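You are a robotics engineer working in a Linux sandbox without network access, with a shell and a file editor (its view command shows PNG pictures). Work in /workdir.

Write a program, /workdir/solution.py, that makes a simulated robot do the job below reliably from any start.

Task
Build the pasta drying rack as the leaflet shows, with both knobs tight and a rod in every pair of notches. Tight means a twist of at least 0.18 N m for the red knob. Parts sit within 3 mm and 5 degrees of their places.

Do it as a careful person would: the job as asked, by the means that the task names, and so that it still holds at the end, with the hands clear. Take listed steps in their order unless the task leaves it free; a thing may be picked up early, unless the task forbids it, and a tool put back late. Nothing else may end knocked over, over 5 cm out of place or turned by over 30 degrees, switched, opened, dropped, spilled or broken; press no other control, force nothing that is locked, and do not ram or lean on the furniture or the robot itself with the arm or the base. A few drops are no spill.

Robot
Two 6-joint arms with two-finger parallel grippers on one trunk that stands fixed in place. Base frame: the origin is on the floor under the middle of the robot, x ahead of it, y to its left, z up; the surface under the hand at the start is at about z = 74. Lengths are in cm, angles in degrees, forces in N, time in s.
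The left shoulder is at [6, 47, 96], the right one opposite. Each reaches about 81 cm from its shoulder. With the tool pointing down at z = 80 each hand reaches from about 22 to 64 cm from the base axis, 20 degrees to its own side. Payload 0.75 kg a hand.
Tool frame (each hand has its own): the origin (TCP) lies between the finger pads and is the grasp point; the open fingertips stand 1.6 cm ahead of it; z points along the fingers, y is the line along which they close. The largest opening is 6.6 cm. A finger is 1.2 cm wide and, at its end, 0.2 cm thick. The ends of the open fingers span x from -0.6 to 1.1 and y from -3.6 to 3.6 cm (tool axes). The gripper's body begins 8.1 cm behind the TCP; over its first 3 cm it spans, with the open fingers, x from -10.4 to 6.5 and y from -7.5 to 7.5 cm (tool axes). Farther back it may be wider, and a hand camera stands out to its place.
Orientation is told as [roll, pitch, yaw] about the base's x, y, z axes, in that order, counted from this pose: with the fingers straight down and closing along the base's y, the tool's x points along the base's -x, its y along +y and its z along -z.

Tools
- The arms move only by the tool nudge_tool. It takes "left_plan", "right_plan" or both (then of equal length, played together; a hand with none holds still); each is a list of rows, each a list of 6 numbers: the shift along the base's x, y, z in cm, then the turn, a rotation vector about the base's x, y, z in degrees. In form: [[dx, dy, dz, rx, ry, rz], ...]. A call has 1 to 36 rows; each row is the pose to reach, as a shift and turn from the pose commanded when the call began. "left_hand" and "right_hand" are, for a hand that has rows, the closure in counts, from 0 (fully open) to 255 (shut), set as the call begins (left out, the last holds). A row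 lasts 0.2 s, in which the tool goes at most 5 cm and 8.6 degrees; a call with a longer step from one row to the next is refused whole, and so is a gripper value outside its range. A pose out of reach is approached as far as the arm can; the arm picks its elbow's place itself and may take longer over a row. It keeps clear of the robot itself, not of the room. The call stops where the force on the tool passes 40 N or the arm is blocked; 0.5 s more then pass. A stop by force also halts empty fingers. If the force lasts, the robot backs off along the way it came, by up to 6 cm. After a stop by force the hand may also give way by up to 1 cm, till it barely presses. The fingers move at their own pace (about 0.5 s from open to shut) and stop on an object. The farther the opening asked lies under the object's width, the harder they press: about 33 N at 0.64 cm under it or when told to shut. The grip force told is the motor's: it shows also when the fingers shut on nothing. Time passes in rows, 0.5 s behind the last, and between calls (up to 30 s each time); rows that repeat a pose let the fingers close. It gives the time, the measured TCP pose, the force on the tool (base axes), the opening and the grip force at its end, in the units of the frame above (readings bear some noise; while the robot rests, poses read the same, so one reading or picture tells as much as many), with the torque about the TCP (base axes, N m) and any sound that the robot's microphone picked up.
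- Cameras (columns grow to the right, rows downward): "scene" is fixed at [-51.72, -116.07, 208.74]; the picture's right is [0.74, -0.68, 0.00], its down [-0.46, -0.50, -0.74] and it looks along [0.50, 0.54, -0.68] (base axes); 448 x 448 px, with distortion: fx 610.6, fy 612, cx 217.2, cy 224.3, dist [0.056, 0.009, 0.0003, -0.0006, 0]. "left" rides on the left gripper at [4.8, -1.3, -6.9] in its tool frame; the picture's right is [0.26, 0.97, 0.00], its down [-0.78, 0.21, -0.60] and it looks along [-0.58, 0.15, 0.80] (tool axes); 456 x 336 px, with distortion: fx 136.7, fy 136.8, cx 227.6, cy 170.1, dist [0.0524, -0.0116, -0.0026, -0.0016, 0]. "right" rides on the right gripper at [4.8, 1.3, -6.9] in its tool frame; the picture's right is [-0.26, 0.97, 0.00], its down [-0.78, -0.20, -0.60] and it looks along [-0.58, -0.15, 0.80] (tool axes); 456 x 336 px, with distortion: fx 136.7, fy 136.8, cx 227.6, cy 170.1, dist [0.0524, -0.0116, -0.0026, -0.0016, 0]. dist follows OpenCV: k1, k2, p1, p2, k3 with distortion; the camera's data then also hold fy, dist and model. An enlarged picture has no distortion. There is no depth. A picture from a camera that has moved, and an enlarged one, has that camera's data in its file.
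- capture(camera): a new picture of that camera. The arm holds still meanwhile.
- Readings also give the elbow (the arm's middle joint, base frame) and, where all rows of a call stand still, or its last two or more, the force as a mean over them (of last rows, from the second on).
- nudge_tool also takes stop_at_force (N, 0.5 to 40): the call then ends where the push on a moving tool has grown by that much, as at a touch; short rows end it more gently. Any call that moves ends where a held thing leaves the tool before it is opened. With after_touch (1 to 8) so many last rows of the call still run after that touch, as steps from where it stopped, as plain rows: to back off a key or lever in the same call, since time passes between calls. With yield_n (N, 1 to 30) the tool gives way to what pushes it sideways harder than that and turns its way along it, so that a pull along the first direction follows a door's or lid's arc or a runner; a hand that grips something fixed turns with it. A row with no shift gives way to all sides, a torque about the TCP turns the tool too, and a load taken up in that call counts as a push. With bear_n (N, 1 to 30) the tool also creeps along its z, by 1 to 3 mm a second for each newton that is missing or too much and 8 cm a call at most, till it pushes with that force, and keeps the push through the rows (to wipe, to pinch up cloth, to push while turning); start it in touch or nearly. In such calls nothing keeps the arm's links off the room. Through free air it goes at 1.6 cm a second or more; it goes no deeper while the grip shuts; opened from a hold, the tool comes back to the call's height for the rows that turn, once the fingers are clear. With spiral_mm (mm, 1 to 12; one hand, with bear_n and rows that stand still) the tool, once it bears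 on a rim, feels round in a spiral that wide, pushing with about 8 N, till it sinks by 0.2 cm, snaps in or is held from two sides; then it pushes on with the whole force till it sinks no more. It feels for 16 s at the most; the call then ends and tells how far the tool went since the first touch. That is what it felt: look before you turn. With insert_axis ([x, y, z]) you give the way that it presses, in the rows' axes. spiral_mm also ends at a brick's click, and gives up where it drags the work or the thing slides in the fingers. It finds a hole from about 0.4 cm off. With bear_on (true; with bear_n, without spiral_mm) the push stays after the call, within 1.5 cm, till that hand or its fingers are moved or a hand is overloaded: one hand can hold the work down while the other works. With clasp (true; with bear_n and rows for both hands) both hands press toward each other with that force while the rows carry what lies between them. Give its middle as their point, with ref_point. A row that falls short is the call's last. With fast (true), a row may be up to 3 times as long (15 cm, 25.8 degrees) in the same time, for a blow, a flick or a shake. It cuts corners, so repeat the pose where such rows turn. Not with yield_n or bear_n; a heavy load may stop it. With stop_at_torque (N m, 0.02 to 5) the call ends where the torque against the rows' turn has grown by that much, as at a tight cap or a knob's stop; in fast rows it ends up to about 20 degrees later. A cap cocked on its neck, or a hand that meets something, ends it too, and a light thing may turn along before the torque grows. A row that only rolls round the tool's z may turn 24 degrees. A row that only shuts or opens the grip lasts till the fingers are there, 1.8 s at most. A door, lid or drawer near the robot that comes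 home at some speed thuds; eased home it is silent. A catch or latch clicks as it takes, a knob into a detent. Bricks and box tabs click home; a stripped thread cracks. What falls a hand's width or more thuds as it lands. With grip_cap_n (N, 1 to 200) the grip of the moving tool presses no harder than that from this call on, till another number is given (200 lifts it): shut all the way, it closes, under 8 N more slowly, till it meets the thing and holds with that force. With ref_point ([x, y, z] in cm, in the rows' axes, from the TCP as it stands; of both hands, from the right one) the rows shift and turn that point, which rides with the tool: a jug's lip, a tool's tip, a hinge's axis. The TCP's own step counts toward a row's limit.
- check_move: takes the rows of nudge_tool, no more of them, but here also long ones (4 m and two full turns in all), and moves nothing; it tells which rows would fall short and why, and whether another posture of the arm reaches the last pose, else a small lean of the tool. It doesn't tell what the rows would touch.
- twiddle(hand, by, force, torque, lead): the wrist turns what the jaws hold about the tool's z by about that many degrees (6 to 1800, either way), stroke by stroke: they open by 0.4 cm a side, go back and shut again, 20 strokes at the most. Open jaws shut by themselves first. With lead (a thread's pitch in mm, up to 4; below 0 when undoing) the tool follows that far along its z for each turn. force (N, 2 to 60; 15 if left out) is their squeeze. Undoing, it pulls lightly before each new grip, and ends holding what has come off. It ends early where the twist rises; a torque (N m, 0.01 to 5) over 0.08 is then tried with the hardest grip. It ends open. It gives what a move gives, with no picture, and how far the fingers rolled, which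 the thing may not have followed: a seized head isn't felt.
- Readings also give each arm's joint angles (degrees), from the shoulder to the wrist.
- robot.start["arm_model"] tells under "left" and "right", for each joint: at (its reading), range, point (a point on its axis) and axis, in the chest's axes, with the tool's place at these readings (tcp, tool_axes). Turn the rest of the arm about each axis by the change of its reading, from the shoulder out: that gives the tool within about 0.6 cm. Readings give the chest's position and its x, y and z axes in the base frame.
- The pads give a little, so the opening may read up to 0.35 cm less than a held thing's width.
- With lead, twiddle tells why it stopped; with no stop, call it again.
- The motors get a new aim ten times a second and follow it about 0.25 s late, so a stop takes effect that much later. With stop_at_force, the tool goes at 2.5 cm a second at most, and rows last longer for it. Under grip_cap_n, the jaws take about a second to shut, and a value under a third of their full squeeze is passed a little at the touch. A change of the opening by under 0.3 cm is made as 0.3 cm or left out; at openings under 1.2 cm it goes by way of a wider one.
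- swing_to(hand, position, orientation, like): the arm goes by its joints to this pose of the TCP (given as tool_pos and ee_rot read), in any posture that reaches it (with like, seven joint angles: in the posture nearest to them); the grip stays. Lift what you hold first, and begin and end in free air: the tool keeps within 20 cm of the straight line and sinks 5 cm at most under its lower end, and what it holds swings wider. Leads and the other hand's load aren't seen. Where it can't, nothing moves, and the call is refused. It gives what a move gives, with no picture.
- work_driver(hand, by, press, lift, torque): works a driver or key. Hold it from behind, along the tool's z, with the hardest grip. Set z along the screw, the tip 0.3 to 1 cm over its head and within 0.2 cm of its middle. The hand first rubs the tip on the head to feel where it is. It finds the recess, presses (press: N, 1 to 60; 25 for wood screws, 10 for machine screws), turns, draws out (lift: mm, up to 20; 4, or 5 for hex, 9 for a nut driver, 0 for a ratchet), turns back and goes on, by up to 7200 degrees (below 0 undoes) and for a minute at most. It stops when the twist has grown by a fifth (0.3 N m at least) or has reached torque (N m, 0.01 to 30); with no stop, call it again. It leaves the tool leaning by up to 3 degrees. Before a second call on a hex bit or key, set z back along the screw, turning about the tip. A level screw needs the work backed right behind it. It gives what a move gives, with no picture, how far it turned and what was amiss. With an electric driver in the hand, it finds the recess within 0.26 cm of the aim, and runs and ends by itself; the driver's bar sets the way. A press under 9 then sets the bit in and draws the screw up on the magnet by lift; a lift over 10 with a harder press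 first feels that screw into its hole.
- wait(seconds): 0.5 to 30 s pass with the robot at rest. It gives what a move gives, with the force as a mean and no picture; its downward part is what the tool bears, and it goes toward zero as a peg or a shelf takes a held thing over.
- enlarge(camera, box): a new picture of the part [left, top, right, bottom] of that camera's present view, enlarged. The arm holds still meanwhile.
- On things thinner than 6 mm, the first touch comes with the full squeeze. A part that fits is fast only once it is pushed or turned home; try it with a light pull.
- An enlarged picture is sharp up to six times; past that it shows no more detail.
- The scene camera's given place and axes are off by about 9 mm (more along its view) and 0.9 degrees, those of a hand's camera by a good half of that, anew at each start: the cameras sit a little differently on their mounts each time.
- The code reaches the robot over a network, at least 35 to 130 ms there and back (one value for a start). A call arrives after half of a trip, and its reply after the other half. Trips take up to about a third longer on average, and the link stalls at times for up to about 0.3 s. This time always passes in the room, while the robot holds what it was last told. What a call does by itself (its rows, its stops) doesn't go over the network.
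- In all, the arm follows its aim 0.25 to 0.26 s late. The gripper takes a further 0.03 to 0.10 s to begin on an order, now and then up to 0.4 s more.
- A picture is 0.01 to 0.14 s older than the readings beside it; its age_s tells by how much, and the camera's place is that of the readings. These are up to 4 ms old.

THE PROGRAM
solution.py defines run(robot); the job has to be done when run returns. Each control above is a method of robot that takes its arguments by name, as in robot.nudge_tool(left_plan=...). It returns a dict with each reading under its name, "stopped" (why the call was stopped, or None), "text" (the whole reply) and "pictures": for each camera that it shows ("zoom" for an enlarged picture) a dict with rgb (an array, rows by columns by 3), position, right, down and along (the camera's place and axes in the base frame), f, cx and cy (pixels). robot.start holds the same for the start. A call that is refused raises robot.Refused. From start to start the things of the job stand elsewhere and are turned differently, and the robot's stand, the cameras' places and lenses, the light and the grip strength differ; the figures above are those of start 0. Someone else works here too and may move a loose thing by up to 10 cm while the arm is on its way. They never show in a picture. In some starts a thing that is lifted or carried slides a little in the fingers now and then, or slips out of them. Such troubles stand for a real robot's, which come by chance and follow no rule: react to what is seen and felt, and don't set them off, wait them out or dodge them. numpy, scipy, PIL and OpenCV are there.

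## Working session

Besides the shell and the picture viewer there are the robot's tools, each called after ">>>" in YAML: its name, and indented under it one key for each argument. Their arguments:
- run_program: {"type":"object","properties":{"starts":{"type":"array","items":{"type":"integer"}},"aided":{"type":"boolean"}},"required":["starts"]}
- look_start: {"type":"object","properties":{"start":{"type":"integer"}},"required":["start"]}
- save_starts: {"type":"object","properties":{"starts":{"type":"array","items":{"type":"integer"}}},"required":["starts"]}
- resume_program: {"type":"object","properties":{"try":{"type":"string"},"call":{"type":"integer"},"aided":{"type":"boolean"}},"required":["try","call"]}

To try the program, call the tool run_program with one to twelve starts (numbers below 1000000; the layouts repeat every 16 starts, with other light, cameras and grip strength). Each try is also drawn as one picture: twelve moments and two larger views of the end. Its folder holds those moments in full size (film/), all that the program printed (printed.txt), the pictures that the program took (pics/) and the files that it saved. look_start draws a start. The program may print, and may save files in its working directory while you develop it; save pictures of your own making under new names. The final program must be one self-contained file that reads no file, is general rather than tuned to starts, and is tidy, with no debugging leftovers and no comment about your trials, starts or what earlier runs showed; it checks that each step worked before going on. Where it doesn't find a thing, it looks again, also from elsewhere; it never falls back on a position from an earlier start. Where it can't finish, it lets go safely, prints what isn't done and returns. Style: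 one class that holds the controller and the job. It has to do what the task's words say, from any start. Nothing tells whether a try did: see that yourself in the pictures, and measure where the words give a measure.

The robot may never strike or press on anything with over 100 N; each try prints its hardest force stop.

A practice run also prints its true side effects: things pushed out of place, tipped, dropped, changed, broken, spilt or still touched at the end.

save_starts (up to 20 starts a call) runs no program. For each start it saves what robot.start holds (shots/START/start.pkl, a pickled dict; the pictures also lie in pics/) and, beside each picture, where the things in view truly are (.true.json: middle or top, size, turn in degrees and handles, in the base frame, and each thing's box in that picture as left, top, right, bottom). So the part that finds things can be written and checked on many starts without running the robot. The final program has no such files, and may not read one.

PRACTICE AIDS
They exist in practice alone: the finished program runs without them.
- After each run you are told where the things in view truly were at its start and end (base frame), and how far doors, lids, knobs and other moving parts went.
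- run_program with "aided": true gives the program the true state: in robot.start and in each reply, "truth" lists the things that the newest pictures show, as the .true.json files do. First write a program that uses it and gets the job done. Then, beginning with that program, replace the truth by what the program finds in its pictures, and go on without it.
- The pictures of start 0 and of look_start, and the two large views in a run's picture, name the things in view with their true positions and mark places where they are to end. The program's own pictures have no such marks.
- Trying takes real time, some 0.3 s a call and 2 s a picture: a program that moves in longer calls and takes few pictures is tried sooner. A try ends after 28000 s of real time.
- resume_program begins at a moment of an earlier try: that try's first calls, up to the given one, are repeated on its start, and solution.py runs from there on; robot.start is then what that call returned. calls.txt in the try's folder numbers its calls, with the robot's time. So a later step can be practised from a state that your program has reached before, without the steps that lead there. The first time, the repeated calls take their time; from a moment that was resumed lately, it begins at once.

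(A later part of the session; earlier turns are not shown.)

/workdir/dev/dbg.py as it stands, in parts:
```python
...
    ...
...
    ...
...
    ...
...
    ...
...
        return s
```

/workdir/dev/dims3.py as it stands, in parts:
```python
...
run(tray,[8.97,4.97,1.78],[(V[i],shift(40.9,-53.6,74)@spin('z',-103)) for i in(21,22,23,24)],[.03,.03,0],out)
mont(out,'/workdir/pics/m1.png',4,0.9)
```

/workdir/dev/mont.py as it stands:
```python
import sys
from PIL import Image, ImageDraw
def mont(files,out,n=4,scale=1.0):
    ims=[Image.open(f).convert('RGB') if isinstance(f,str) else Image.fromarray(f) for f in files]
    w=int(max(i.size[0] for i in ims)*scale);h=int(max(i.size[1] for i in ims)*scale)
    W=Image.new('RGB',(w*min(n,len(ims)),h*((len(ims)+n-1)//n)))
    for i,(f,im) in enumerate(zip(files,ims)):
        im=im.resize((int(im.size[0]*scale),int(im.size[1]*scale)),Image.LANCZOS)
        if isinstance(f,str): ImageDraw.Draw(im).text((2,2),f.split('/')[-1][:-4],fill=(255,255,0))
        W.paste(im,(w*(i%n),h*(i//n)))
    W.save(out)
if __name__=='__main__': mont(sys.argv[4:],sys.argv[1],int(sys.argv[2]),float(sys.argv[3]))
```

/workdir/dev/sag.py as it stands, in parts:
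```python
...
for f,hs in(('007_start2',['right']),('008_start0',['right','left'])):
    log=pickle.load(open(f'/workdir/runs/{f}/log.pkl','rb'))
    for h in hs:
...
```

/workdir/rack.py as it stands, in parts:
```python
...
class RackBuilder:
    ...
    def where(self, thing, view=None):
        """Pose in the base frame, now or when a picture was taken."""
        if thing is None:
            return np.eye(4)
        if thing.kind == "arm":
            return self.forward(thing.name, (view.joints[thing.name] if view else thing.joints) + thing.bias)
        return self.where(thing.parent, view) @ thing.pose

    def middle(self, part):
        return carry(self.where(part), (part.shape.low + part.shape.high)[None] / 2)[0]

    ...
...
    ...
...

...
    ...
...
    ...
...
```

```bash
        ends = free(np.array([start, goal]))

        def needed(joints):
            near_ends = np.minimum(ends[0] + 0.2 * apart(joints, start), ends[1] + 0.2 * apart(joints, goal))
            return np.minimum(near_ends - 0.5, 2.5)

        def passable(a, b):
            joints = np.linspace(a, b, 3 + int(apart(a, b) / 2.2))
            return (free(joints) > needed(joints)).all()

        if passable(start, goal):
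            return [goal]
        for scatter in (0.15, 0.3, 0.5):
            nodes = start + self.random.uniform(-0.4, 1.4, (150, 1)).clip(0, 1) * (goal - start)
            nodes = (nodes + scatter * self.random.normal((0, -0.6, 0, 0, 0, 0), 1, (150, 6))).clip(*JOINT_LIMITS * 0.97)
            nodes = np.vstack([start, goal, nodes[(free(nodes) > needed(nodes) + 0.5) & (nodes[:, 2] > 0.5)]])
            lengths, checked = apart(nodes[:, None], nodes) + 6, set()
            for _ in range(120):
                before = shortest_path(lengths, indices=1, return_predecessors=True)[1]
                if before[0] < 0:
                    break
                path = [0]
                while path[-1] != 1:
                    path.append(before[path[-1]])
                for a, b in zip(path, path[1:]):
                    if (a, b) not in checked and not passable(nodes[a], nodes[b]):
                        lengths[a, b] = lengths[b, a] = 0
                        break
                    checked.add((a, b))
                else:
                    return nodes[path[1:]]
        return None

    def travel(self, arm, goal, opening=None):
        """Takes the arm to true joint angles round all obstacles, setting the fingers on the way."""
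        options = {} if opening is None else {f"{arm.name}_hand": self.counts(opening)}
        for _ in range(4):
            path = self.route(arm, goal, max(arm.opening, opening or 0))
            if path is None:
                self.raise_by(arm, 3)
            elif self.drive(arm, path, **options) and np.abs(arm.joints + arm.bias - goal).max() < 0.5:
                return
        raise RuntimeError(f"the {arm.name} arm found no way")

    def go(self, arm, pose, opening=None):
        self.travel(arm, self.postures(arm, [pose[None]])[0][0, 0], opening)

    def withdraw(self, arm):
        """Takes an arm out to its own side."""
        self.go(arm, upright_tool(27, SHOULDER[arm.name][1], 105))

E
cat > src/h_survey.py <<'E'
    # ------------------------------------------------------------------ finding the parts

    def top_view(self, views):
        """The table from above: how much each cell looks like each material, and which cells were seen."""
        cells = np.stack([MAP_X, MAP_Y, np.full_like(MAP_X, TABLE_Z + 1.3)], -1)
        layers, total = np.zeros(MAP_X.shape + (7,), np.float32), np.full(MAP_X.shape, 1e-9, np.float32)
        for view in views:
            raised = [t for t in self.things if t.shape and (t.kind == "arm" or self.middle(t)[2] > TABLE_Z + 8)]
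            rows, columns = np.mgrid[:view.size[1]:4, :view.size[0]:4]
            depth = self.cast(self.scene(view, raised), self.rays(view, np.c_[columns.ravel(), rows.ravel()]))[0]
            clear = cv2.erode((depth > 500).reshape(rows.shape).astype(np.float32), np.ones((5, 5)), borderValue=0)
            camera = self.where(view.arm.camera, view)
            pixels = self.project(view, carry(invert(camera), cells)).astype(np.float32)
            sight = cells - camera[:3, 3]
            weight = cv2.remap(clear, pixels / 4, None, cv2.INTER_LINEAR) * (sight[..., 2] ** 2 / (sight ** 2).sum(-1)) ** 6
            seen = weight > 1e-5
            colours = cv2.remap(view.image, pixels, None, cv2.INTER_LINEAR)[seen]
            layers[seen] += weight[seen, None] * self.likeness(colours, view.green)
            total[seen] += weight[seen]
        return layers / total[..., None]

    @staticmethod
    def grown(mask, distance):
        """A map mask grown by a distance, or shrunk by a negative one."""
        if distance < 0:
            return cv2.distanceTransform(mask.astype(np.uint8), cv2.DIST_L2, 5) * CELL > -distance
        return cv2.distanceTransform((~mask).astype(np.uint8), cv2.DIST_L2, 5) * CELL <= distance

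    def covered(self, parts, margin):
        """The map cells that lie under parts."""
        mask = np.zeros(MAP_X.shape, bool)
        for part in parts:
            cells = np.stack([MAP_X, MAP_Y, np.full_like(MAP_X, self.middle(part)[2])], -1)
            near = np.linalg.norm(cells - self.middle(part), axis=-1) < 17 + margin
            mask[near] |= self.to_hull(part.kind, self.where(part), cells[near]) < margin
        return mask

    def map_room(self, layers):
        """Maps the table top, the leaflet, and the walnut rest that the rods lie on."""
        green = self.grown(self.grown(layers[..., GREEN] > 0.6, -1), 1)
        labels, sizes = cv2.connectedComponentsWithStats(self.grown(green, 1.5).astype(np.uint8))[1:3]
        outline = cv2.convexHull(cv2.findNonZero((green & (labels == 1 + sizes[1:, 4].argmax())).astype(np.uint8)))
        foreign = cv2.blur(1 - layers[..., GREEN] - layers[..., PINE], (9, 9)) > 0.45
        leaflet = self.grown(self.grown(foreign & (MAP_X > 45), -8), 8.5)
        self.table = cv2.fillConvexPoly(np.zeros(MAP_X.shape, np.uint8), outline, 1).astype(bool) & ~leaflet
        known = self.covered([part for part in self.parts if not part.lost and part.kind != "rod"], 1.5)
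        rods = self.covered([part for part in self.parts if not part.lost and part.kind == "rod"], 7)
        rest = self.grown(self.grown((layers[..., WALNUT] > 0.5) & self.grown(self.table, -2) & ~known & rods, 1.2), -1.2)
        self.to_rest, self.to_leaflet = [cv2.distanceTransform((~mask).astype(np.uint8), cv2.DIST_L2, 5) * CELL
                                         for mask in (rest, leaflet)]

    @staticmethod
    def spots(layer, half_length, half_width):
        """Yields the poses at which a rectangle stands out in a map layer, best first."""
        size = int((half_length + 2.5) / CELL)
        x, y = np.mgrid[-size:size + 1, -size:size + 1] * CELL
        angles = np.radians(np.arange(0, 180, 2.5 if half_width < 1 else 5 if half_length > half_width else 180))
        scores = []
        for angle in angles:
            edge = np.maximum(np.abs(x * np.cos(angle) + y * np.sin(angle)) - half_length,
                              np.abs(y * np.cos(angle) - x * np.sin(angle)) - half_width)
            inside, ring = ramp(edge, 0.15, -0.15), ramp(edge, 0.15, 0.5) * ramp(edge, 1.6, 1.3)
            scores.append(cv2.filter2D(layer, -1, inside / inside.sum() - 0.8 * ring / ring.sum(), borderType=cv2.BORDER_CONSTANT))
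        angle, score = angles[np.argmax(scores, 0)], np.max(scores, 0)
        while score.max() > 0.22:
            cell = np.unravel_index(score.argmax(), score.shape)
            pose = shift(MAP_X[cell], MAP_Y[cell], TABLE_Z) @ turn("z", angle[cell])
            yield pose
            along, across = np.abs(np.stack([MAP_X - MAP_X[cell], MAP_Y - MAP_Y[cell]], -1) @ pose[:2, :2]).transpose(2, 0, 1)
            score[(along < half_length + 2) & (across < half_width + 1.2)] = 0

    def recognise(self, part, poses, views, shifts, degrees):
        """Takes the one of several poses that fits the pictures best. Tells whether any fits."""
        ratings = []
        for pose in poses:
            self.put(part, None, pose, shifts, degrees)
            fits = [fit for fit in (self.sight(view, part) for view in views) if fit]
            ratings.append(sum(fit.quality * fit.count for fit in fits) / (10 + sum(fit.count for fit in fits)))
        self.put(part, None, poses[int(np.argmax(ratings))], shifts, degrees)
        part.lost = max(ratings) < 0.33 or not any([self.measure(view, part) for view in views])
        return not part.lost

    def nearest_views(self, views, point, count):
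        """The pictures that show a point best."""
        def badness(view):
            camera = self.where(view.arm.camera, view)
            pixel = self.project(view, carry(invert(camera), point[None]))[0]
            outside = (np.abs(pixel / view.size - (0.5, 0.35)) - (0.35, 0.25)).clip(0).sum()
            return np.linalg.norm(point - camera[:3, 3]) + 100 * outside
        return sorted(views, key=badness)[:count]

    def detect(self, kind, views, layers, flat):
        """Looks for the lost parts of a kind in the top view. `flat` means that they are known to lie on the table."""
        material, half_length, half_width, lying = LYING[kind]
        missing = [part for part in self.parts if part.lost and part.kind == kind]
        if not missing:
            return
        others = [part for part in self.parts if not part.lost and self.middle(part)[2] < TABLE_Z + 8]
        layer = layers[..., material] * self.table * ~self.covered([p for p in others if LYING[p.kind][0] == material], 0.5)
        if kind == "bearer":
            layer *= self.to_rest > 1
        shifts, degrees = ((1.0, 1.0, 0.01), (0.03, 0.03, 3)) if flat and kind != "rod" else ((0.7, 0.7, 0.6), (2, 2, 2))
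        for _, spot in zip(range(len(missing) + 3), self.spots(layer, half_length, half_width)):
            if self.recognise(missing[0], [spot @ pose for pose in lying], self.nearest_views(views, spot[:3, 3], 3), shifts, degrees):
                missing.pop(0)
            if not missing:
                break

    def survey(self, offset=0.0):
        """Pictures of the whole table, each arm over its own half."""
        views = []
        for arm, ys in ((self.left, (12, 40)), (self.right, (-58, -33, -9))):
            stops = [(x, y) for i, y in enumerate(ys) for x in ((29, 44), (44, 29))[i % 2]]
            for x, y in stops if arm is self.left else stops[::-1]:
                self.go(arm, upright_tool(x - offset, y + offset, 104, lean=x - 31), None if arm.load else MAX_OPENING)
                views.append(self.photograph(arm))
                if not arm.load:
                    self.measure(views[-1], arm)
        return views

    def take_stock(self, views, first=False):
        """Finds all loose parts in the pictures of a survey."""
        if first:
            self.map_room(self.top_view(views))
            self.detect("base", views, self.top_view(views), True)
            for view in views if not self.parts[0].lost else []:
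                self.measure(view, self.parts[0])
        layers = self.top_view(views)
        for kind in ("base", "upright", "rod", "tray", "knob", "bearer"):
            if first and kind == "bearer":
                self.to_rest = np.where(self.covered([p for p in self.parts if p.kind == "rod" and not p.lost], 0.5), 0, 9)
            self.detect(kind, views, layers, first)
        if first:
            self.map_room(self.top_view(views))

E
python3 - <<'E'
s=open('/workdir/src/f_motion.py').read()
s=s.replace('''    def set_fingers(self, arm, opening):
        """Opens the fingers to a width, or shuts them hard for 0."""
        counts = int(np.clip(round((MAX_OPENING - opening) * 255 / MAX_OPENING), 0, 255))
        self.play(arm, [arm.aim], **{f"{arm.name}_hand": counts})
''','''    @staticmethod
    def counts(opening):
        return int(np.clip(round((MAX_OPENING - opening) * 255 / MAX_OPENING), 0, 255))

    def set_fingers(self, arm, opening):
        """Opens the fingers to a width, or shuts them hard for 0."""
        self.play(arm, [arm.aim], **{f"{arm.name}_hand": self.counts(opening)})
''')
open('/workdir/src/f_motion.py','w').write(s)
s=open('/workdir/src/a_head.py').read()
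s=s.replace("TABLE_Z = 74.0\n","TABLE_Z, PLATFORM_X, PLATFORM_Z = 74.0, 16.5, 83.5\n")
s=s.replace("\n\ndef shift(",'''
# Rough hulls for keeping clear: the corners of a box, and a radius round it.
HULLS = {"base": ((-14, -6.5, 0), (14, 6.5, 2.9), 0.0), "tray": ((-9, -5, 0), (9, 5, 1.8), 0.0),
         "upright": ((-1.3, -1.3, -2), (1.3, 1.3, 19.2), 0.0), "bearer": ((-12.9, -1.3, 0), (12.9, 1.3, 1.8), 0.0),
         "knob": ((-0.4, -0.4, 1.1), (0.4, 0.4, 1.1), 1.15), "rod": ((0, 0, -14), (0, 0, 14), 0.55)}
PART_COUNTS = {"base": 1, "tray": 1, "upright": 2, "bearer": 2, "knob": 2, "rod": 8}


def shift(''',1)
s=s.rstrip('\n')+'''


# How each part shows from above: material, half length, half width, and the ways it can lie on the table.
LYING = {"base": (PINE, 14, 6.5, [np.eye(4)]), "tray": (STEEL, 9, 5, [np.eye(4)]),
         "upright": (PINE, 10.3, 1.3, [shift(z=1.3) @ spin("y", a) @ shift(z=-8.3) for a in (90, -90)]),
         "bearer": (WALNUT, 12.9, 1.3, [np.eye(4)]),
         "knob": (RED, 1.4, 1.4, [np.eye(4)]),
         "rod": (PINE, 14.6, 0.5, [shift(z=1.3) @ spin("y", 90)])}


'''
open('/workdir/src/a_head.py','w').write(s)
s=open('/workdir/src/b_init.py').read()
s=s.replace("        self.table = self.to_rest","""        self.parts = [self.add(f"{kind} {i + 1}", kind) for kind, count in PART_COUNTS.items() for i in range(count)]
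        self.table = self.to_rest""").replace("self.things, self.parts, self.cov = [], [], np.zeros((0, 0))","self.things, self.cov = [], np.zeros((0, 0))")
open('/workdir/src/b_init.py','w').write(s)
E
cat > src/i_grasp.py <<'E'
    def part_grasps(self):
        return {}
E
cat > dev/build.py <<'E'
import glob,re
t='\n'.join(open(f).read().strip('\n')+'\n'+('\n' if f.endswith(('a_head.py',)) else '') for f in sorted(glob.glob('/workdir/src/*.py')))
open('/workdir/rack.py','w').write(t)
E
python3 dev/build.py; python3 -c "import rack"
cat > dev/dbg.py <<'E'
import os; os.environ['OMP_NUM_THREADS']=os.environ['OPENBLAS_NUM_THREADS']='1'
import sys; sys.path[:0]=['/workdir','/workdir/dev']
from rack import *
import pickle,time,traceback
np.set_printoptions(linewidth=220,suppress=True,precision=2)
cv2.setNumThreads(1)
def tw(t): return np.r_[t[:3],np.degrees(t[3:])]
class Dbg(RackBuilder):
    n=0; t=0; npic=0; logf=None; cur=None; truth=None
    def log(s,*a):
        if s.logf is None: s.logf=open('log.txt','a')
        print(f'[{s.n} {s.t:.0f}s]',*a,file=s.logf,flush=True)
    def call(s,tool,**k):
        s.n+=1; r=super().call(tool,**k); s.last=r
        if 'time' in r: s.t=r['time']
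        if r.get('truth'): s.truth=r['truth']
        extra=[l for l in r['text'].split('\n') if not l.startswith(('left_','right_','chest','time','right joints','left joints','stops so'))] if tool!='enlarge' else []
        if extra: s.log('REPLY',tool,extra)
        return r
    def flush(s):
        if s.cur is not None: cv2.imwrite(f'v{s.cur.id:03d}.jpg',s.cur.canvas[...,::-1],[1,88]); s.cur=None
    def photograph(s,arm,points=None):
        s.flush(); v=super().photograph(arm,points); s.npic+=1; v.id=s.npic; v.canvas=np.clip(255*(v.image/255)**0.8,0,255).astype(np.uint8); s.cur=v
        cv2.putText(v.canvas,f'{v.id} c{s.n}',(3,12),0,0.45,(255,255,0)); return v
    def measure(s,view,thing):
        before=s.relation(thing,view.arm.camera,view)[0]; s.lastfit=None; ok=super().measure(view,thing); f=s.lastfit
        if f is None: s.log('  v',view.id,thing.name,'out of sight')
        else:
            s.log('  v',view.id,thing.name,'OK' if ok else 'BAD',f'q={f.quality:.2f} n={f.count}','d',tw(to_twist(invert(before)@f.pose)))
            for q,w in zip(s.project(view,carry(f.pose,f.edges.points)),f.weight): cv2.circle(view.canvas,(int(q[0]*8),int(q[1]*8)),6,(0,255,255) if w>0.4 else (255,0,0),-1,cv2.LINE_AA,3)
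            if view is not s.cur: s.flush(); s.cur=view
        return ok
    def sight(s,view,thing):
        s.lastfit=super().sight(view,thing); return s.lastfit
    def drive(s,arm,path,*a,**k):
        t=s.t; ok=super().drive(arm,path,*a,**k)
        s.log(' drive',arm.name,len(path),f'{s.t-t:.1f}s','' if ok else 'FAILED','at',s.where(arm)[:3,3],'miss',tw(gap(s.where(arm),s.forward(arm.name,path[-1]))),'q',np.degrees(path[-1]-arm.joints-arm.bias),'F',s.last[arm.name+'_wrist_force'],'o',arm.opening)
        return ok
    def report(s):
        for a in s.arms: s.log(a.name,'bias',np.degrees(a.bias),'sd',np.degrees(np.sqrt(np.diag(s.cov)[a.slot])),'cam',a.camera.pose[:3,3])
        for p in s.parts:
            W=s.where(p); ax=W[:3,2 if p.kind in('rod','upright') else 0]
            s.log(p.name,'LOST' if p.lost else '',s.middle(p),round(np.degrees(np.arctan2(ax[1],ax[0])),1),'on',p.parent and p.parent.name)
    def dump(s,name,**extra):
        d={k:v for k,v in s.__dict__.items() if k not in('robot','logf','cur','shapes','grasps','last','lastfit')}; d['extra']=extra
        pickle.dump(d,open(name,'wb')); s.log('DUMP',name,'call',s.n)
    @classmethod
    def load(c,name,robot=None):
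        s=c.__new__(c); s.__dict__.update(pickle.load(open(name,'rb'))); s.robot=robot; s.shapes=s.part_shapes(); s.grasps=s.part_grasps()
        for p in s.parts: p.shape=s.shapes[p.kind]
        if robot: s.last=robot.start; s.note(robot.start)
        return s
E
cat > solution.py <<'E'
import sys; sys.path.insert(0,'/workdir/dev')
from dbg import *
def run(robot):
    b=Dbg(robot); views=b.survey(); b.flush(); b.dump('survey.pkl',views=views)
E
df -h /workdir | tail -1
```

```text
/dev/vda        252G  1.6G   80G   2% /
```

>>> run_program:
  starts: [0,1,2,3,4,5,6,7]

```text
start 0: the program ran to its end; ended at 18 s after 20 calls; force stops 0; side effects: none; picture: runs/009_start0/film.png
truly, at the start (base frame, cm): rack base middle [47.5, -8.9, 75.5], turned -83.0 degrees; flour tray middle [40.9, -53.6, 74.9], turned -103.0 degrees; square upright middle [34.9, -30.6, 75.3], turned -80.0 degrees; notched bearer middle [23.1, -11.3, 74.9], turned -89.0 degrees; square upright middle [42.8, -36.5, 75.3], turned -90.0 degrees; notched bearer middle [31.5, -9.8, 74.9], turned 84.0 degrees; drying rod middle [45.7, 39.5, 74.7], turned -170.0 degrees; drying rod middle [44.0, 28.8, 75.6], turned -2.0 degrees; drying rod middle [43.9, 25.6, 75.6], turned -2.0 degrees; drying rod middle [43.8, 22.4, 75.6], turned -2.0 degrees; drying rod middle [43.7, 19.2, 75.6], turned -2.0 degrees; drying rod middle [43.6, 16.0, 75.6], turned -2.0 degrees; drying rod middle [43.5, 12.8, 75.6], turned -2.0 degrees; drying rod middle [43.5, 9.6, 75.6], turned -2.0 degrees; red knob middle [28.8, -51.2, 75.1], turned 162.0 degrees; red knob middle [27.1, -46.1, 75.1], turned -177.0 degrees
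truly, at the end (base frame, cm): rack base middle [47.5, -8.9, 75.5], turned -83.0 degrees; flour tray middle [40.9, -53.6, 74.9], turned -103.0 degrees; square upright middle [34.9, -30.6, 75.3], turned -80.0 degrees; notched bearer middle [23.1, -11.3, 74.9], turned -89.0 degrees; square upright middle [42.8, -36.5, 75.3], turned -90.0 degrees; notched bearer middle [31.5, -9.8, 74.9], turned 84.0 degrees; drying rod middle [45.7, 39.5, 74.7], turned -170.0 degrees; drying rod middle [44.0, 28.8, 75.6], turned -2.0 degrees; drying rod middle [43.9, 25.6, 75.6], turned -2.0 degrees; drying rod middle [43.8, 22.4, 75.6], turned -2.0 degrees; drying rod middle [43.7, 19.2, 75.6], turned -2.0 degrees; drying rod middle [43.6, 16.0, 75.6], turned -2.0 degrees; drying rod middle [43.5, 12.8, 75.6], turned -2.0 degrees; drying rod middle [43.5, 9.6, 75.6], turned -2.0 degrees; red knob middle [28.8, -51.2, 75.1], turned 162.0 degrees; red knob middle [27.1, -46.1, 75.1], turned -177.0 degrees

start 1: the program ran to its end; ended at 18 s after 20 calls; force stops 0; side effects: none; picture: runs/009_start1/film.png
truly, at the start (base frame, cm): rack base middle [49.0, -7.3, 75.5], turned -91.0 degrees; flour tray middle [39.0, -52.4, 74.9], turned 84.0 degrees; square upright middle [46.1, -25.9, 75.3], turned -88.0 degrees; notched bearer middle [27.8, -5.4, 74.9], turned -92.0 degrees; square upright middle [45.8, -35.2, 75.3], turned -89.0 degrees; notched bearer middle [36.9, -8.5, 74.9], turned -96.0 degrees; drying rod middle [45.0, 35.8, 75.6], turned -1.0 degrees; drying rod middle [45.0, 32.6, 75.6], turned -1.0 degrees; drying rod middle [42.6, 46.3, 74.7], turned -11.0 degrees; drying rod middle [44.9, 26.2, 75.6], turned -1.0 degrees; drying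 rod middle [44.8, 23.0, 75.6], turned -1.0 degrees; drying rod middle [44.8, 19.8, 75.6], turned -1.0 degrees; drying rod middle [44.7, 16.6, 75.6], turned -1.0 degrees; drying rod middle [44.7, 13.4, 75.6], turned -1.0 degrees; red knob middle [30.2, -38.4, 75.1], turned 113.0 degrees; red knob middle [30.9, -28.1, 75.1], turned -34.0 degrees
truly, at the end (base frame, cm): rack base middle [49.0, -7.3, 75.5], turned -91.0 degrees; flour tray middle [39.0, -52.4, 74.9], turned 84.0 degrees; square upright middle [46.1, -25.9, 75.3], turned -88.0 degrees; notched bearer middle [27.8, -5.4, 74.9], turned -92.0 degrees; square upright middle [45.8, -35.2, 75.3], turned -89.0 degrees; notched bearer middle [36.9, -8.5, 74.9], turned -96.0 degrees; drying rod middle [45.0, 35.8, 75.6], turned -1.0 degrees; drying rod middle [45.0, 32.6, 75.6], turned -1.0 degrees; drying rod middle [42.6, 46.3, 74.7], turned -11.0 degrees; drying rod middle [44.9, 26.2, 75.6], turned -1.0 degrees; drying rod middle [44.8, 23.0, 75.6], turned -1.0 degrees; drying rod middle [44.8, 19.8, 75.6], turned -1.0 degrees; drying rod middle [44.7, 16.6, 75.6], turned -1.0 degrees; drying rod middle [44.7, 13.4, 75.6], turned -1.0 degrees; red knob middle [30.2, -38.4, 75.1], turned 113.0 degrees; red knob middle [30.9, -28.1, 75.1], turned -34.0 degrees

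start 2: the program ran to its end; ended at 18 s after 20 calls; force stops 0; side effects: none; picture: runs/009_start2/film.png
truly, at the start (base frame, cm): rack base middle [58.6, -6.7, 75.5], turned 87.0 degrees; flour tray middle [50.6, -48.8, 74.9], turned 166.0 degrees; square upright middle [53.2, -25.7, 75.3], turned -98.0 degrees; notched bearer middle [29.2, -9.8, 74.9], turned -94.0 degrees; square upright middle [51.8, -35.6, 75.3], turned -99.0 degrees; notched bearer middle [37.7, -11.2, 74.9], turned -85.0 degrees; drying rod middle [54.8, 45.4, 74.7], turned 171.0 degrees; drying rod middle [44.0, 34.5, 75.6], turned 0.0 degrees; drying rod middle [44.0, 31.3, 75.6], turned 0.0 degrees; drying rod middle [44.0, 28.1, 75.6], turned 0.0 degrees; drying rod middle [44.0, 24.9, 75.6], turned 0.0 degrees; drying rod middle [44.0, 21.7, 75.6], turned 0.0 degrees; drying rod middle [39.1, 11.4, 74.7], turned 0.0 degrees; drying rod middle [44.0, 15.3, 75.6], turned 0.0 degrees; red knob middle [46.0, -18.2, 75.1], turned 46.0 degrees; red knob middle [36.8, -34.1, 75.1], turned -7.0 degrees
truly, at the end (base frame, cm): rack base middle [58.6, -6.7, 75.5], turned 87.0 degrees; flour tray middle [50.6, -48.8, 74.9], turned 166.0 degrees; square upright middle [53.2, -25.7, 75.3], turned -98.0 degrees; notched bearer middle [29.2, -9.8, 74.9], turned -94.0 degrees; square upright middle [51.8, -35.6, 75.3], turned -99.0 degrees; notched bearer middle [37.7, -11.2, 74.9], turned -85.0 degrees; drying rod middle [54.8, 45.4, 74.7], turned 171.0 degrees; drying rod middle [44.0, 34.5, 75.6], turned 0.0 degrees; drying rod middle [44.0, 31.3, 75.6], turned 0.0 degrees; drying rod middle [44.0, 28.1, 75.6], turned 0.0 degrees; drying rod middle [44.0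, 24.9, 75.6], turned 0.0 degrees; drying rod middle [44.0, 21.7, 75.6], turned 0.0 degrees; drying rod middle [39.1, 11.4, 74.7], turned 0.0 degrees; drying rod middle [44.0, 15.3, 75.6], turned 0.0 degrees; red knob middle [46.0, -18.2, 75.1], turned 46.0 degrees; red knob middle [36.8, -34.1, 75.1], turned -7.0 degrees

start 3: the program ran to its end; ended at 18 s after 20 calls; force stops 0; side effects: none; picture: runs/009_start3/film.png
truly, at the start (base frame, cm): rack base middle [57.3, -16.6, 75.5], turned 97.0 degrees; flour tray middle [54.6, -57.6, 74.9], turned 38.0 degrees; square upright middle [56.0, -36.3, 75.3], turned -91.0 degrees; notched bearer middle [33.6, -13.9, 74.9], turned -82.0 degrees; square upright middle [51.1, -41.1, 75.3], turned -92.0 degrees; notched bearer middle [42.8, -18.3, 74.9], turned -88.0 degrees; drying rod middle [49.7, 26.5, 75.6], turned -4.0 degrees; drying rod middle [48.4, 41.4, 74.7], turned -28.0 degrees; drying rod middle [49.3, 20.1, 75.6], turned -4.0 degrees; drying rod middle [49.1, 16.9, 75.6], turned -4.0 degrees; drying rod middle [48.9, 13.7, 75.6], turned -4.0 degrees; drying rod middle [48.6, 10.5, 75.6], turned -4.0 degrees; drying rod middle [48.4, 7.3, 75.6], turned -4.0 degrees; drying rod middle [48.2, 4.1, 75.6], turned -4.0 degrees; red knob middle [35.5, -44.0, 75.1], turned 161.0 degrees; red knob middle [36.7, -50.5, 75.1], turned 103.0 degrees
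truly, at the end (base frame, cm): rack base middle [57.3, -16.6, 75.5], turned 97.0 degrees; flour tray middle [54.6, -57.6, 74.9], turned 38.0 degrees; square upright middle [56.0, -36.3, 75.3], turned -91.0 degrees; notched bearer middle [33.6, -13.9, 74.9], turned -82.0 degrees; square upright middle [51.1, -41.1, 75.3], turned -92.0 degrees; notched bearer middle [42.8, -18.3, 74.9], turned -88.0 degrees; drying rod middle [49.7, 26.5, 75.6], turned -4.0 degrees; drying rod middle [48.4, 41.4, 74.7], turned -28.0 degrees; drying rod middle [49.3, 20.1, 75.6], turned -4.0 degrees; drying rod middle [49.1, 16.9, 75.6], turned -4.0 degrees; drying rod middle [48.9, 13.7, 75.6], turned -4.0 degrees; drying rod middle [48.6, 10.5, 75.6], turned -4.0 degrees; drying rod middle [48.4, 7.3, 75.6], turned -4.0 degrees; drying rod middle [48.2, 4.1, 75.6], turned -4.0 degrees; red knob middle [35.5, -44.0, 75.1], turned 161.0 degrees; red knob middle [36.7, -50.5, 75.1], turned 103.0 degrees

start 4: the program ran to its end; ended at 18 s after 20 calls; force stops 0; side effects: none; picture: runs/009_start4/film.png
truly, at the start (base frame, cm): rack base middle [43.8, -13.4, 75.5], turned -95.0 degrees; flour tray middle [42.1, -61.3, 74.9], turned -22.0 degrees; square upright middle [45.5, -33.8, 75.3], turned -92.0 degrees; notched bearer middle [24.5, -19.1, 74.9], turned 95.0 degrees; square upright middle [44.2, -43.3, 75.3], turned -117.0 degrees; notched bearer middle [30.9, -17.6, 74.9], turned -85.0 degrees; drying rod middle [40.2, 27.6, 75.6], turned -4.0 degrees; drying rod middle [40.0, 24.4, 75.6], turned -4.0 degrees; drying rod middle [43.6, 39.8, 74.7], turned 161.0 degrees; drying rod middle [39.6, 18.0, 75.6], turned -4.0 degrees; drying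 rod middle [39.4, 14.8, 75.6], turned -4.0 degrees; drying rod middle [39.2, 11.7, 75.6], turned -4.0 degrees; drying rod middle [39.0, 8.5, 75.6], turned -4.0 degrees; drying rod middle [38.7, 5.3, 75.6], turned -4.0 degrees; red knob middle [24.5, -56.2, 75.1], turned 82.0 degrees; red knob middle [23.1, -35.7, 75.1], turned 68.0 degrees
truly, at the end (base frame, cm): rack base middle [43.8, -13.4, 75.5], turned -95.0 degrees; flour tray middle [42.1, -61.3, 74.9], turned -22.0 degrees; square upright middle [45.5, -33.8, 75.3], turned -92.0 degrees; notched bearer middle [24.5, -19.1, 74.9], turned 95.0 degrees; square upright middle [44.2, -43.3, 75.3], turned -117.0 degrees; notched bearer middle [30.9, -17.6, 74.9], turned -85.0 degrees; drying rod middle [40.2, 27.6, 75.6], turned -4.0 degrees; drying rod middle [40.0, 24.4, 75.6], turned -4.0 degrees; drying rod middle [43.6, 39.8, 74.7], turned 161.0 degrees; drying rod middle [39.6, 18.0, 75.6], turned -4.0 degrees; drying rod middle [39.4, 14.8, 75.6], turned -4.0 degrees; drying rod middle [39.2, 11.7, 75.6], turned -4.0 degrees; drying rod middle [39.0, 8.5, 75.6], turned -4.0 degrees; drying rod middle [38.7, 5.3, 75.6], turned -4.0 degrees; red knob middle [24.5, -56.2, 75.1], turned 82.0 degrees; red knob middle [23.1, -35.7, 75.1], turned 68.0 degrees

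start 5: the program ran to its end; ended at 18 s after 20 calls; force stops 0; side effects: none; picture: runs/009_start5/film.png
truly, at the start (base frame, cm): rack base middle [47.8, -9.2, 75.5], turned -88.0 degrees; flour tray middle [46.1, -50.0, 74.9], turned -70.0 degrees; square upright middle [46.4, -30.7, 75.3], turned -93.0 degrees; notched bearer middle [24.0, -7.8, 74.9], turned -89.0 degrees; square upright middle [40.9, -35.8, 75.3], turned -90.0 degrees; notched bearer middle [30.7, -8.8, 74.9], turned -89.0 degrees; drying rod middle [37.3, 32.1, 75.6], turned -1.0 degrees; drying rod middle [45.7, 40.2, 74.7], turned -175.0 degrees; drying rod middle [37.1, 25.7, 75.6], turned -1.0 degrees; drying rod middle [37.1, 22.5, 75.6], turned -1.0 degrees; drying rod middle [37.0, 19.3, 75.6], turned -1.0 degrees; drying rod middle [36.9, 16.1, 75.6], turned -1.0 degrees; drying rod middle [36.9, 12.9, 75.6], turned -1.0 degrees; drying rod middle [36.8, 9.7, 75.6], turned -1.0 degrees; red knob middle [25.9, -36.5, 75.1], turned -164.0 degrees; red knob middle [24.2, -43.2, 75.1], turned -142.0 degrees
truly, at the end (base frame, cm): rack base middle [47.8, -9.2, 75.5], turned -88.0 degrees; flour tray middle [46.1, -50.0, 74.9], turned -70.0 degrees; square upright middle [46.4, -30.7, 75.3], turned -93.0 degrees; notched bearer middle [24.0, -7.8, 74.9], turned -89.0 degrees; square upright middle [40.9, -35.8, 75.3], turned -90.0 degrees; notched bearer middle [30.7, -8.8, 74.9], turned -89.0 degrees; drying rod middle [37.3, 32.1, 75.6], turned -1.0 degrees; drying rod middle [45.7, 40.2, 74.7], turned -175.0 degrees; drying rod middle [37.1, 25.7, 75.6], turned -1.0 degrees; drying rod middle [37.1, 22.5, 75.6], turned -1.0 degrees; drying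 rod middle [37.0, 19.3, 75.6], turned -1.0 degrees; drying rod middle [36.9, 16.1, 75.6], turned -1.0 degrees; drying rod middle [36.9, 12.9, 75.6], turned -1.0 degrees; drying rod middle [36.8, 9.7, 75.6], turned -1.0 degrees; red knob middle [25.9, -36.5, 75.1], turned -164.0 degrees; red knob middle [24.2, -43.2, 75.1], turned -142.0 degrees

start 6: the program ran to its end; ended at 19 s after 20 calls; force stops 0; side effects: none; picture: runs/009_start6/film.png
truly, at the start (base frame, cm): rack base middle [44.4, 4.7, 75.5], turned -77.0 degrees; flour tray middle [54.9, -38.9, 74.9], turned 107.0 degrees; square upright middle [38.0, -15.7, 75.3], turned -81.0 degrees; notched bearer middle [23.3, 7.3, 74.9], turned -97.0 degrees; square upright middle [34.9, -23.8, 75.3], turned -96.0 degrees; notched bearer middle [30.6, 3.6, 74.9], turned -95.0 degrees; drying rod middle [47.2, 49.1, 75.6], turned -14.0 degrees; drying rod middle [46.4, 46.0, 75.6], turned -14.0 degrees; drying rod middle [45.6, 42.9, 75.6], turned -14.0 degrees; drying rod middle [44.9, 39.8, 75.6], turned -14.0 degrees; drying rod middle [44.1, 36.7, 75.6], turned -14.0 degrees; drying rod middle [43.4, 33.6, 75.6], turned -14.0 degrees; drying rod middle [42.6, 30.5, 75.6], turned -14.0 degrees; drying rod middle [41.8, 27.4, 75.6], turned -14.0 degrees; red knob middle [23.4, -10.4, 75.1], turned 8.0 degrees; red knob middle [27.7, -32.5, 75.1], turned 135.0 degrees
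truly, at the end (base frame, cm): rack base middle [44.4, 4.7, 75.5], turned -77.0 degrees; flour tray middle [54.9, -38.9, 74.9], turned 107.0 degrees; square upright middle [38.0, -15.7, 75.3], turned -81.0 degrees; notched bearer middle [23.3, 7.3, 74.9], turned -97.0 degrees; square upright middle [34.9, -23.8, 75.3], turned -96.0 degrees; notched bearer middle [30.6, 3.6, 74.9], turned -95.0 degrees; drying rod middle [47.2, 49.1, 75.6], turned -14.0 degrees; drying rod middle [46.4, 46.0, 75.6], turned -14.0 degrees; drying rod middle [45.6, 42.9, 75.6], turned -14.0 degrees; drying rod middle [44.9, 39.8, 75.6], turned -14.0 degrees; drying rod middle [44.1, 36.7, 75.6], turned -14.0 degrees; drying rod middle [43.4, 33.6, 75.6], turned -14.0 degrees; drying rod middle [42.6, 30.5, 75.6], turned -14.0 degrees; drying rod middle [41.8, 27.4, 75.6], turned -14.0 degrees; red knob middle [23.4, -10.4, 75.1], turned 8.0 degrees; red knob middle [27.7, -32.5, 75.1], turned 135.0 degrees

start 7: the program ran to its end; ended at 18 s after 20 calls; force stops 0; side effects: none; picture: runs/009_start7/film.png
truly, at the start (base frame, cm): rack base middle [52.7, -20.5, 75.5], turned -99.0 degrees; flour tray middle [64.0, -67.8, 74.9], turned 13.0 degrees; square upright middle [52.6, -40.2, 75.3], turned -98.0 degrees; notched bearer middle [31.9, -11.8, 74.9], turned -94.0 degrees; square upright middle [45.8, -49.4, 75.3], turned -80.0 degrees; notched bearer middle [39.5, -18.9, 74.9], turned -90.0 degrees; drying rod middle [52.2, 34.7, 74.7], turned -8.0 degrees; drying rod middle [47.9, 19.2, 75.6], turned 8.0 degrees; drying rod middle [48.4, 16.1, 75.6], turned 8.0 degrees; drying rod middle [48.8, 12.9, 75.6], turned 8.0 degrees; drying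 rod middle [49.2, 9.7, 75.6], turned 8.0 degrees; drying rod middle [49.6, 6.6, 75.6], turned 8.0 degrees; drying rod middle [50.1, 3.4, 75.6], turned 8.0 degrees; drying rod middle [50.5, 0.2, 75.6], turned 8.0 degrees; red knob middle [37.5, -57.5, 75.1], turned 11.0 degrees; red knob middle [35.2, -36.4, 75.1], turned 7.0 degrees
truly, at the end (base frame, cm): rack base middle [52.7, -20.5, 75.5], turned -99.0 degrees; flour tray middle [64.0, -67.8, 74.9], turned 13.0 degrees; square upright middle [52.6, -40.2, 75.3], turned -98.0 degrees; notched bearer middle [31.9, -11.8, 74.9], turned -94.0 degrees; square upright middle [45.8, -49.4, 75.3], turned -80.0 degrees; notched bearer middle [39.5, -18.9, 74.9], turned -90.0 degrees; drying rod middle [52.2, 34.7, 74.7], turned -8.0 degrees; drying rod middle [47.9, 19.2, 75.6], turned 8.0 degrees; drying rod middle [48.4, 16.1, 75.6], turned 8.0 degrees; drying rod middle [48.8, 12.9, 75.6], turned 8.0 degrees; drying rod middle [49.2, 9.7, 75.6], turned 8.0 degrees; drying rod middle [49.6, 6.6, 75.6], turned 8.0 degrees; drying rod middle [50.1, 3.4, 75.6], turned 8.0 degrees; drying rod middle [50.5, 0.2, 75.6], turned 8.0 degrees; red knob middle [37.5, -57.5, 75.1], turned 11.0 degrees; red knob middle [35.2, -36.4, 75.1], turned 7.0 degrees
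```

```bash
cd /workdir
cd dev; cat > tdet.py <<'E'
from dbg import *
import json,glob
from mont import mont
NAMES={'rack base':'base','flour tray':'tray','square upright':'upright','notched bearer':'bearer','red knob':'knob','drying rod':'rod'}
def truth(s):
    th={}
    for f in glob.glob(f'/workdir/shots/{s%16}/pics/*.true.json'):
        for t in json.load(open(f))['things']: th[(t['name'],tuple(t['centre']))]=t
    return [(NAMES[t['name']],np.array(t['centre']),t['yaw']) for t in th.values()]
def picture(b,layers):
    im=np.clip(layers@np.array([[230,200,110],[110,50,20],[255,0,0],[170,170,200],[0,0,0],[0,0,0],[30,110,60]]),0,255).astype(np.uint8)
    im[b.to_rest==0]=(255,0,255); im[b.to_leaflet==0]=im[b.to_leaflet==0]//2+(0,0,120); im[b.table&~b.grown(b.table,-.5)]=255
    m=b.covered([p for p in b.parts if not p.lost],0.3); im[m&~b.grown(m,-.4)]=(0,255,255)
    return im[::-1,::-1].copy()
if __name__=='__main__':
    ims=[]
    for d in sys.argv[1:]:
        os.chdir('/workdir/runs/'+d); s=int(d.split('start')[1]); b=Dbg.load('survey.pkl'); b.logf=open('tdet.txt','w'); views=b.extra['views']
        t=time.time(); b.take_stock(views,True); t=time.time()-t; b.report(); b.flush(); out=[]
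        for p in b.parts:
            if p.lost: out.append(p.name+' LOST'); continue
            e=min((b.middle(p)-c for k,c,y in truth(s) if k==p.kind),key=np.linalg.norm)
            if p.kind=='upright' and b.where(p)[0,2]<0: out.append('FLIPPED')
            if np.linalg.norm(e)>0.45 or p.kind=='base': out.append(f'{p.name} {e}')
        print(d,f'{t:.1f}s',out,[np.degrees(a.bias).round(1).tolist() for a in b.arms]); ims.append(picture(b,b.top_view(views)))
    mont(ims,'/workdir/pics/m1.png',2,1.4)
E
python3 tdet.py 009_start{0,1,2,3,4,5,6,7}; head -12 ../runs/009_start0/log.txt
```

```text
009_start0 7.7s ['base 1 [ 0.05 -0.32  0.03]', 'tray 1 [-0.31 -0.48 -0.01]', 'upright 1 [-0.2  -0.45 -0.  ]', 'rod 1 [ 0.54 -0.22 -0.21]', 'rod 2 [ 0.51 -0.26 -0.22]', 'rod 3 [ 0.56 -0.19 -0.22]', 'rod 5 [ 0.33 -0.31 -0.02]', 'rod 6 [ 0.51 -0.24 -0.21]', 'rod 7 [ 0.44 -0.26 -0.2 ]', 'rod 8 [ 0.66 -0.11 -0.16]'] [[-0.2, -0.1, 0.2, -0.8, 0.2, 3.3], [-1.5, 0.3, -0.1, 3.2, -2.1, 3.5]]
009_start1 6.4s ['base 1 [-0.51 -0.55  0.02]', 'tray 1 [-0.91 -0.53 -0.01]', 'upright 1 [-0.94 -0.65 -0.  ]', 'upright 2 [-0.8  -0.47 -0.  ]', 'bearer 1 [-0.53 -0.47  0.  ]', 'bearer 2 [-0.46 -0.33  0.  ]', 'knob 1 [-0.69 -0.38  0.  ]', 'knob 2 [-0.71 -0.49  0.  ]', 'rod 1 [-0.32 -0.33 -0.03]', 'rod 3 [-0.32 -0.33  0.06]'] [[-0.8, 0.0, 0.1, -0.0, 2.1, -0.8], [-0.1, -0.1, 0.0, -1.2, -0.2, 3.7]]
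009_start2 6.2s ['base 1 [ 0.11 -0.05  0.03]', 'upright 2 [ 1.99 -0.38  0.  ]'] [[0.6, -0.1, 0.1, -1.8, -0.9, 1.3], [-0.1, 0.2, -0.2, 0.4, -0.2, 0.4]]
009_start3 6.1s ['base 1 [ 0.41 -0.03  0.03]', 'bearer 1 [0.46 0.02 0.  ]', 'rod 7 [-20.48   1.9    0.08]', 'rod 8 [-20.41 -18.42  -0.32]'] [[-0.7, 0.0, -0.0, 1.8, -1.2, -1.0], [0.5, -0.2, 0.1, -1.3, -1.1, 1.6]]
009_start4 6.5s ['base 1 [0.91 0.25 0.03]', 'tray 1 [ 1.01  0.01 -0.01]', 'upright 1 [0.83 0.21 0.  ]', 'upright 2 [ 0.91  0.21 -0.  ]', 'bearer 1 [ 0.87  0.26 -0.  ]', 'bearer 2 [ 0.85  0.28 -0.  ]', 'knob 1 [0.94 0.12 0.  ]', 'knob 2 [0.94 0.23 0.  ]', 'rod 1 [0.75 0.18 0.08]', 'rod 2 [0.76 0.19 0.04]', 'rod 3 [0.85 0.23 0.01]', 'rod 4 [0.59 0.26 0.4 ]', 'rod 5 [0.75 0.29 0.03]', 'rod 6 [0.68 0.26 0.22]', 'rod 7 [0.61 0.22 0.3 ]', 'rod 8 [0.62 0.24 0.29]'] [[-0.9, -0.0, -0.2, 2.9, -2.5, -1.0], [0.2, -0.1, -0.0, 0.3, -1.6, 0.5]]
009_start5 7.1s ['base 1 [-0.19 -0.43  0.03]', 'tray 1 [-0.57 -0.49 -0.01]', 'upright 1 [-0.52 -0.4  -0.  ]', 'upright 2 [-0.49 -0.47 -0.  ]', 'knob 1 [-0.36 -0.3  -0.  ]', 'knob 2 [-0.45 -0.39  0.  ]'] [[-0.2, 0.1, 0.1, -1.1, 1.2, 1.0], [-0.5, -0.1, 0.3, -0.1, -1.4, -1.1]]
009_start6 6.1s ['base 1 [-0.1  -0.03  0.03]'] [[-0.8, 0.1, -0.1, 1.9, 0.7, -1.3], [-0.1, 0.1, 0.1, 0.3, -0.1, -1.3]]
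009_start7 5.8s ['base 1 [-0.38 -0.46  0.02]', 'tray 1 [-1.19 -0.82 -0.01]', 'upright 1 [-1.02 -0.46 -0.  ]', 'FLIPPED', 'upright 2 [-1.51 -0.47 -0.  ]', 'bearer 1 [-0.44 -0.27  0.  ]', 'knob 1 [-1.11 -0.39  0.  ]', 'knob 2 [-0.74 -0.22  0.  ]', 'rod 6 [ 0.02 -0.46  0.51]'] [[-2.1, -0.2, 0.2, 3.6, 2.2, -1.4], [-0.9, -0.1, 0.1, 0.3, -2.1, -3.4]]
[1 1s]  drive left 1 1.0s  at [ 28.96  11.99 103.69] miss [ 0.04  0.01  0.31 -0.58  0.05  0.13] q [ 0.23 -0.3  -0.17 -0.37  0.03  0.09] F [-4.8, 7.4, -3.1] o 6.6
[2 1s]   v 1 left OK q=0.84 n=104 d [-0.78  0.29  0.85 -0.04 -0.24 -0.01]
[3 3s]  drive left 1 1.8s  at [ 44.02  12.01 104.18] miss [-0.02 -0.01 -0.18  0.33 -0.32 -0.33] q [-0.19 -0.1   0.56  0.43 -0.46  0.12] F [-7.4, 8.3, -3.8] o 6.6
[4 3s]   v 2 left OK q=0.87 n=104 d [-0.    0.    0.01  0.05 -0.04  0.01]
[5 5s]  drive left 1 2.4s  at [ 43.97  40.   104.15] miss [ 0.03 -0.   -0.15 -0.07  0.6   0.01] q [ 0.11  0.43 -0.3  -0.22  0.44  0.15] F [7.3, -1.4, 2.2] o 6.6
[6 5s]   v 3 left OK q=0.87 n=104 d [ 0.    0.   -0.   -0.02 -0.03  0.05]
[7 7s]  drive left 1 1.7s  at [ 29.07  39.97 104.06] miss [-0.07  0.03 -0.06 -0.09  0.3   0.1 ] q [ 0.16  0.05  0.08 -0.17  0.14  0.07] F [5.0, -1.2, 1.9] o 6.6
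[8 7s]   v 4 left OK q=0.84 n=103 d [ 0.    0.    0.   -0.02 -0.01  0.01]
[9 8s]  drive right 1 1.4s  at [ 43.89  -9.11 103.83] miss [ 0.11  0.11  0.17  0.08 -0.36  0.06] q [ 0.07  0.23 -0.67 -0.21  0.14 -0.05] F [-7.3, -8.5, -5.9] o 6.6
[10 8s]   v 5 right OK q=0.86 n=104 d [ 0.39  0.36 -0.34 -0.24 -0.24  0.32]
[11 10s]  drive right 1 1.8s  at [ 29.16  -8.88 104.  ] miss [-0.16 -0.12 -0.    0.13  0.38 -0.  ] q [-0.08 -0.35  0.53  0.39 -0.09 -0.06] F [5.2, 8.4, 1.4] o 6.6
[12 10s]   v 6 right OK q=0.83 n=104 d [-0.    0.   -0.   -0.07 -0.01 -0.  ]
```

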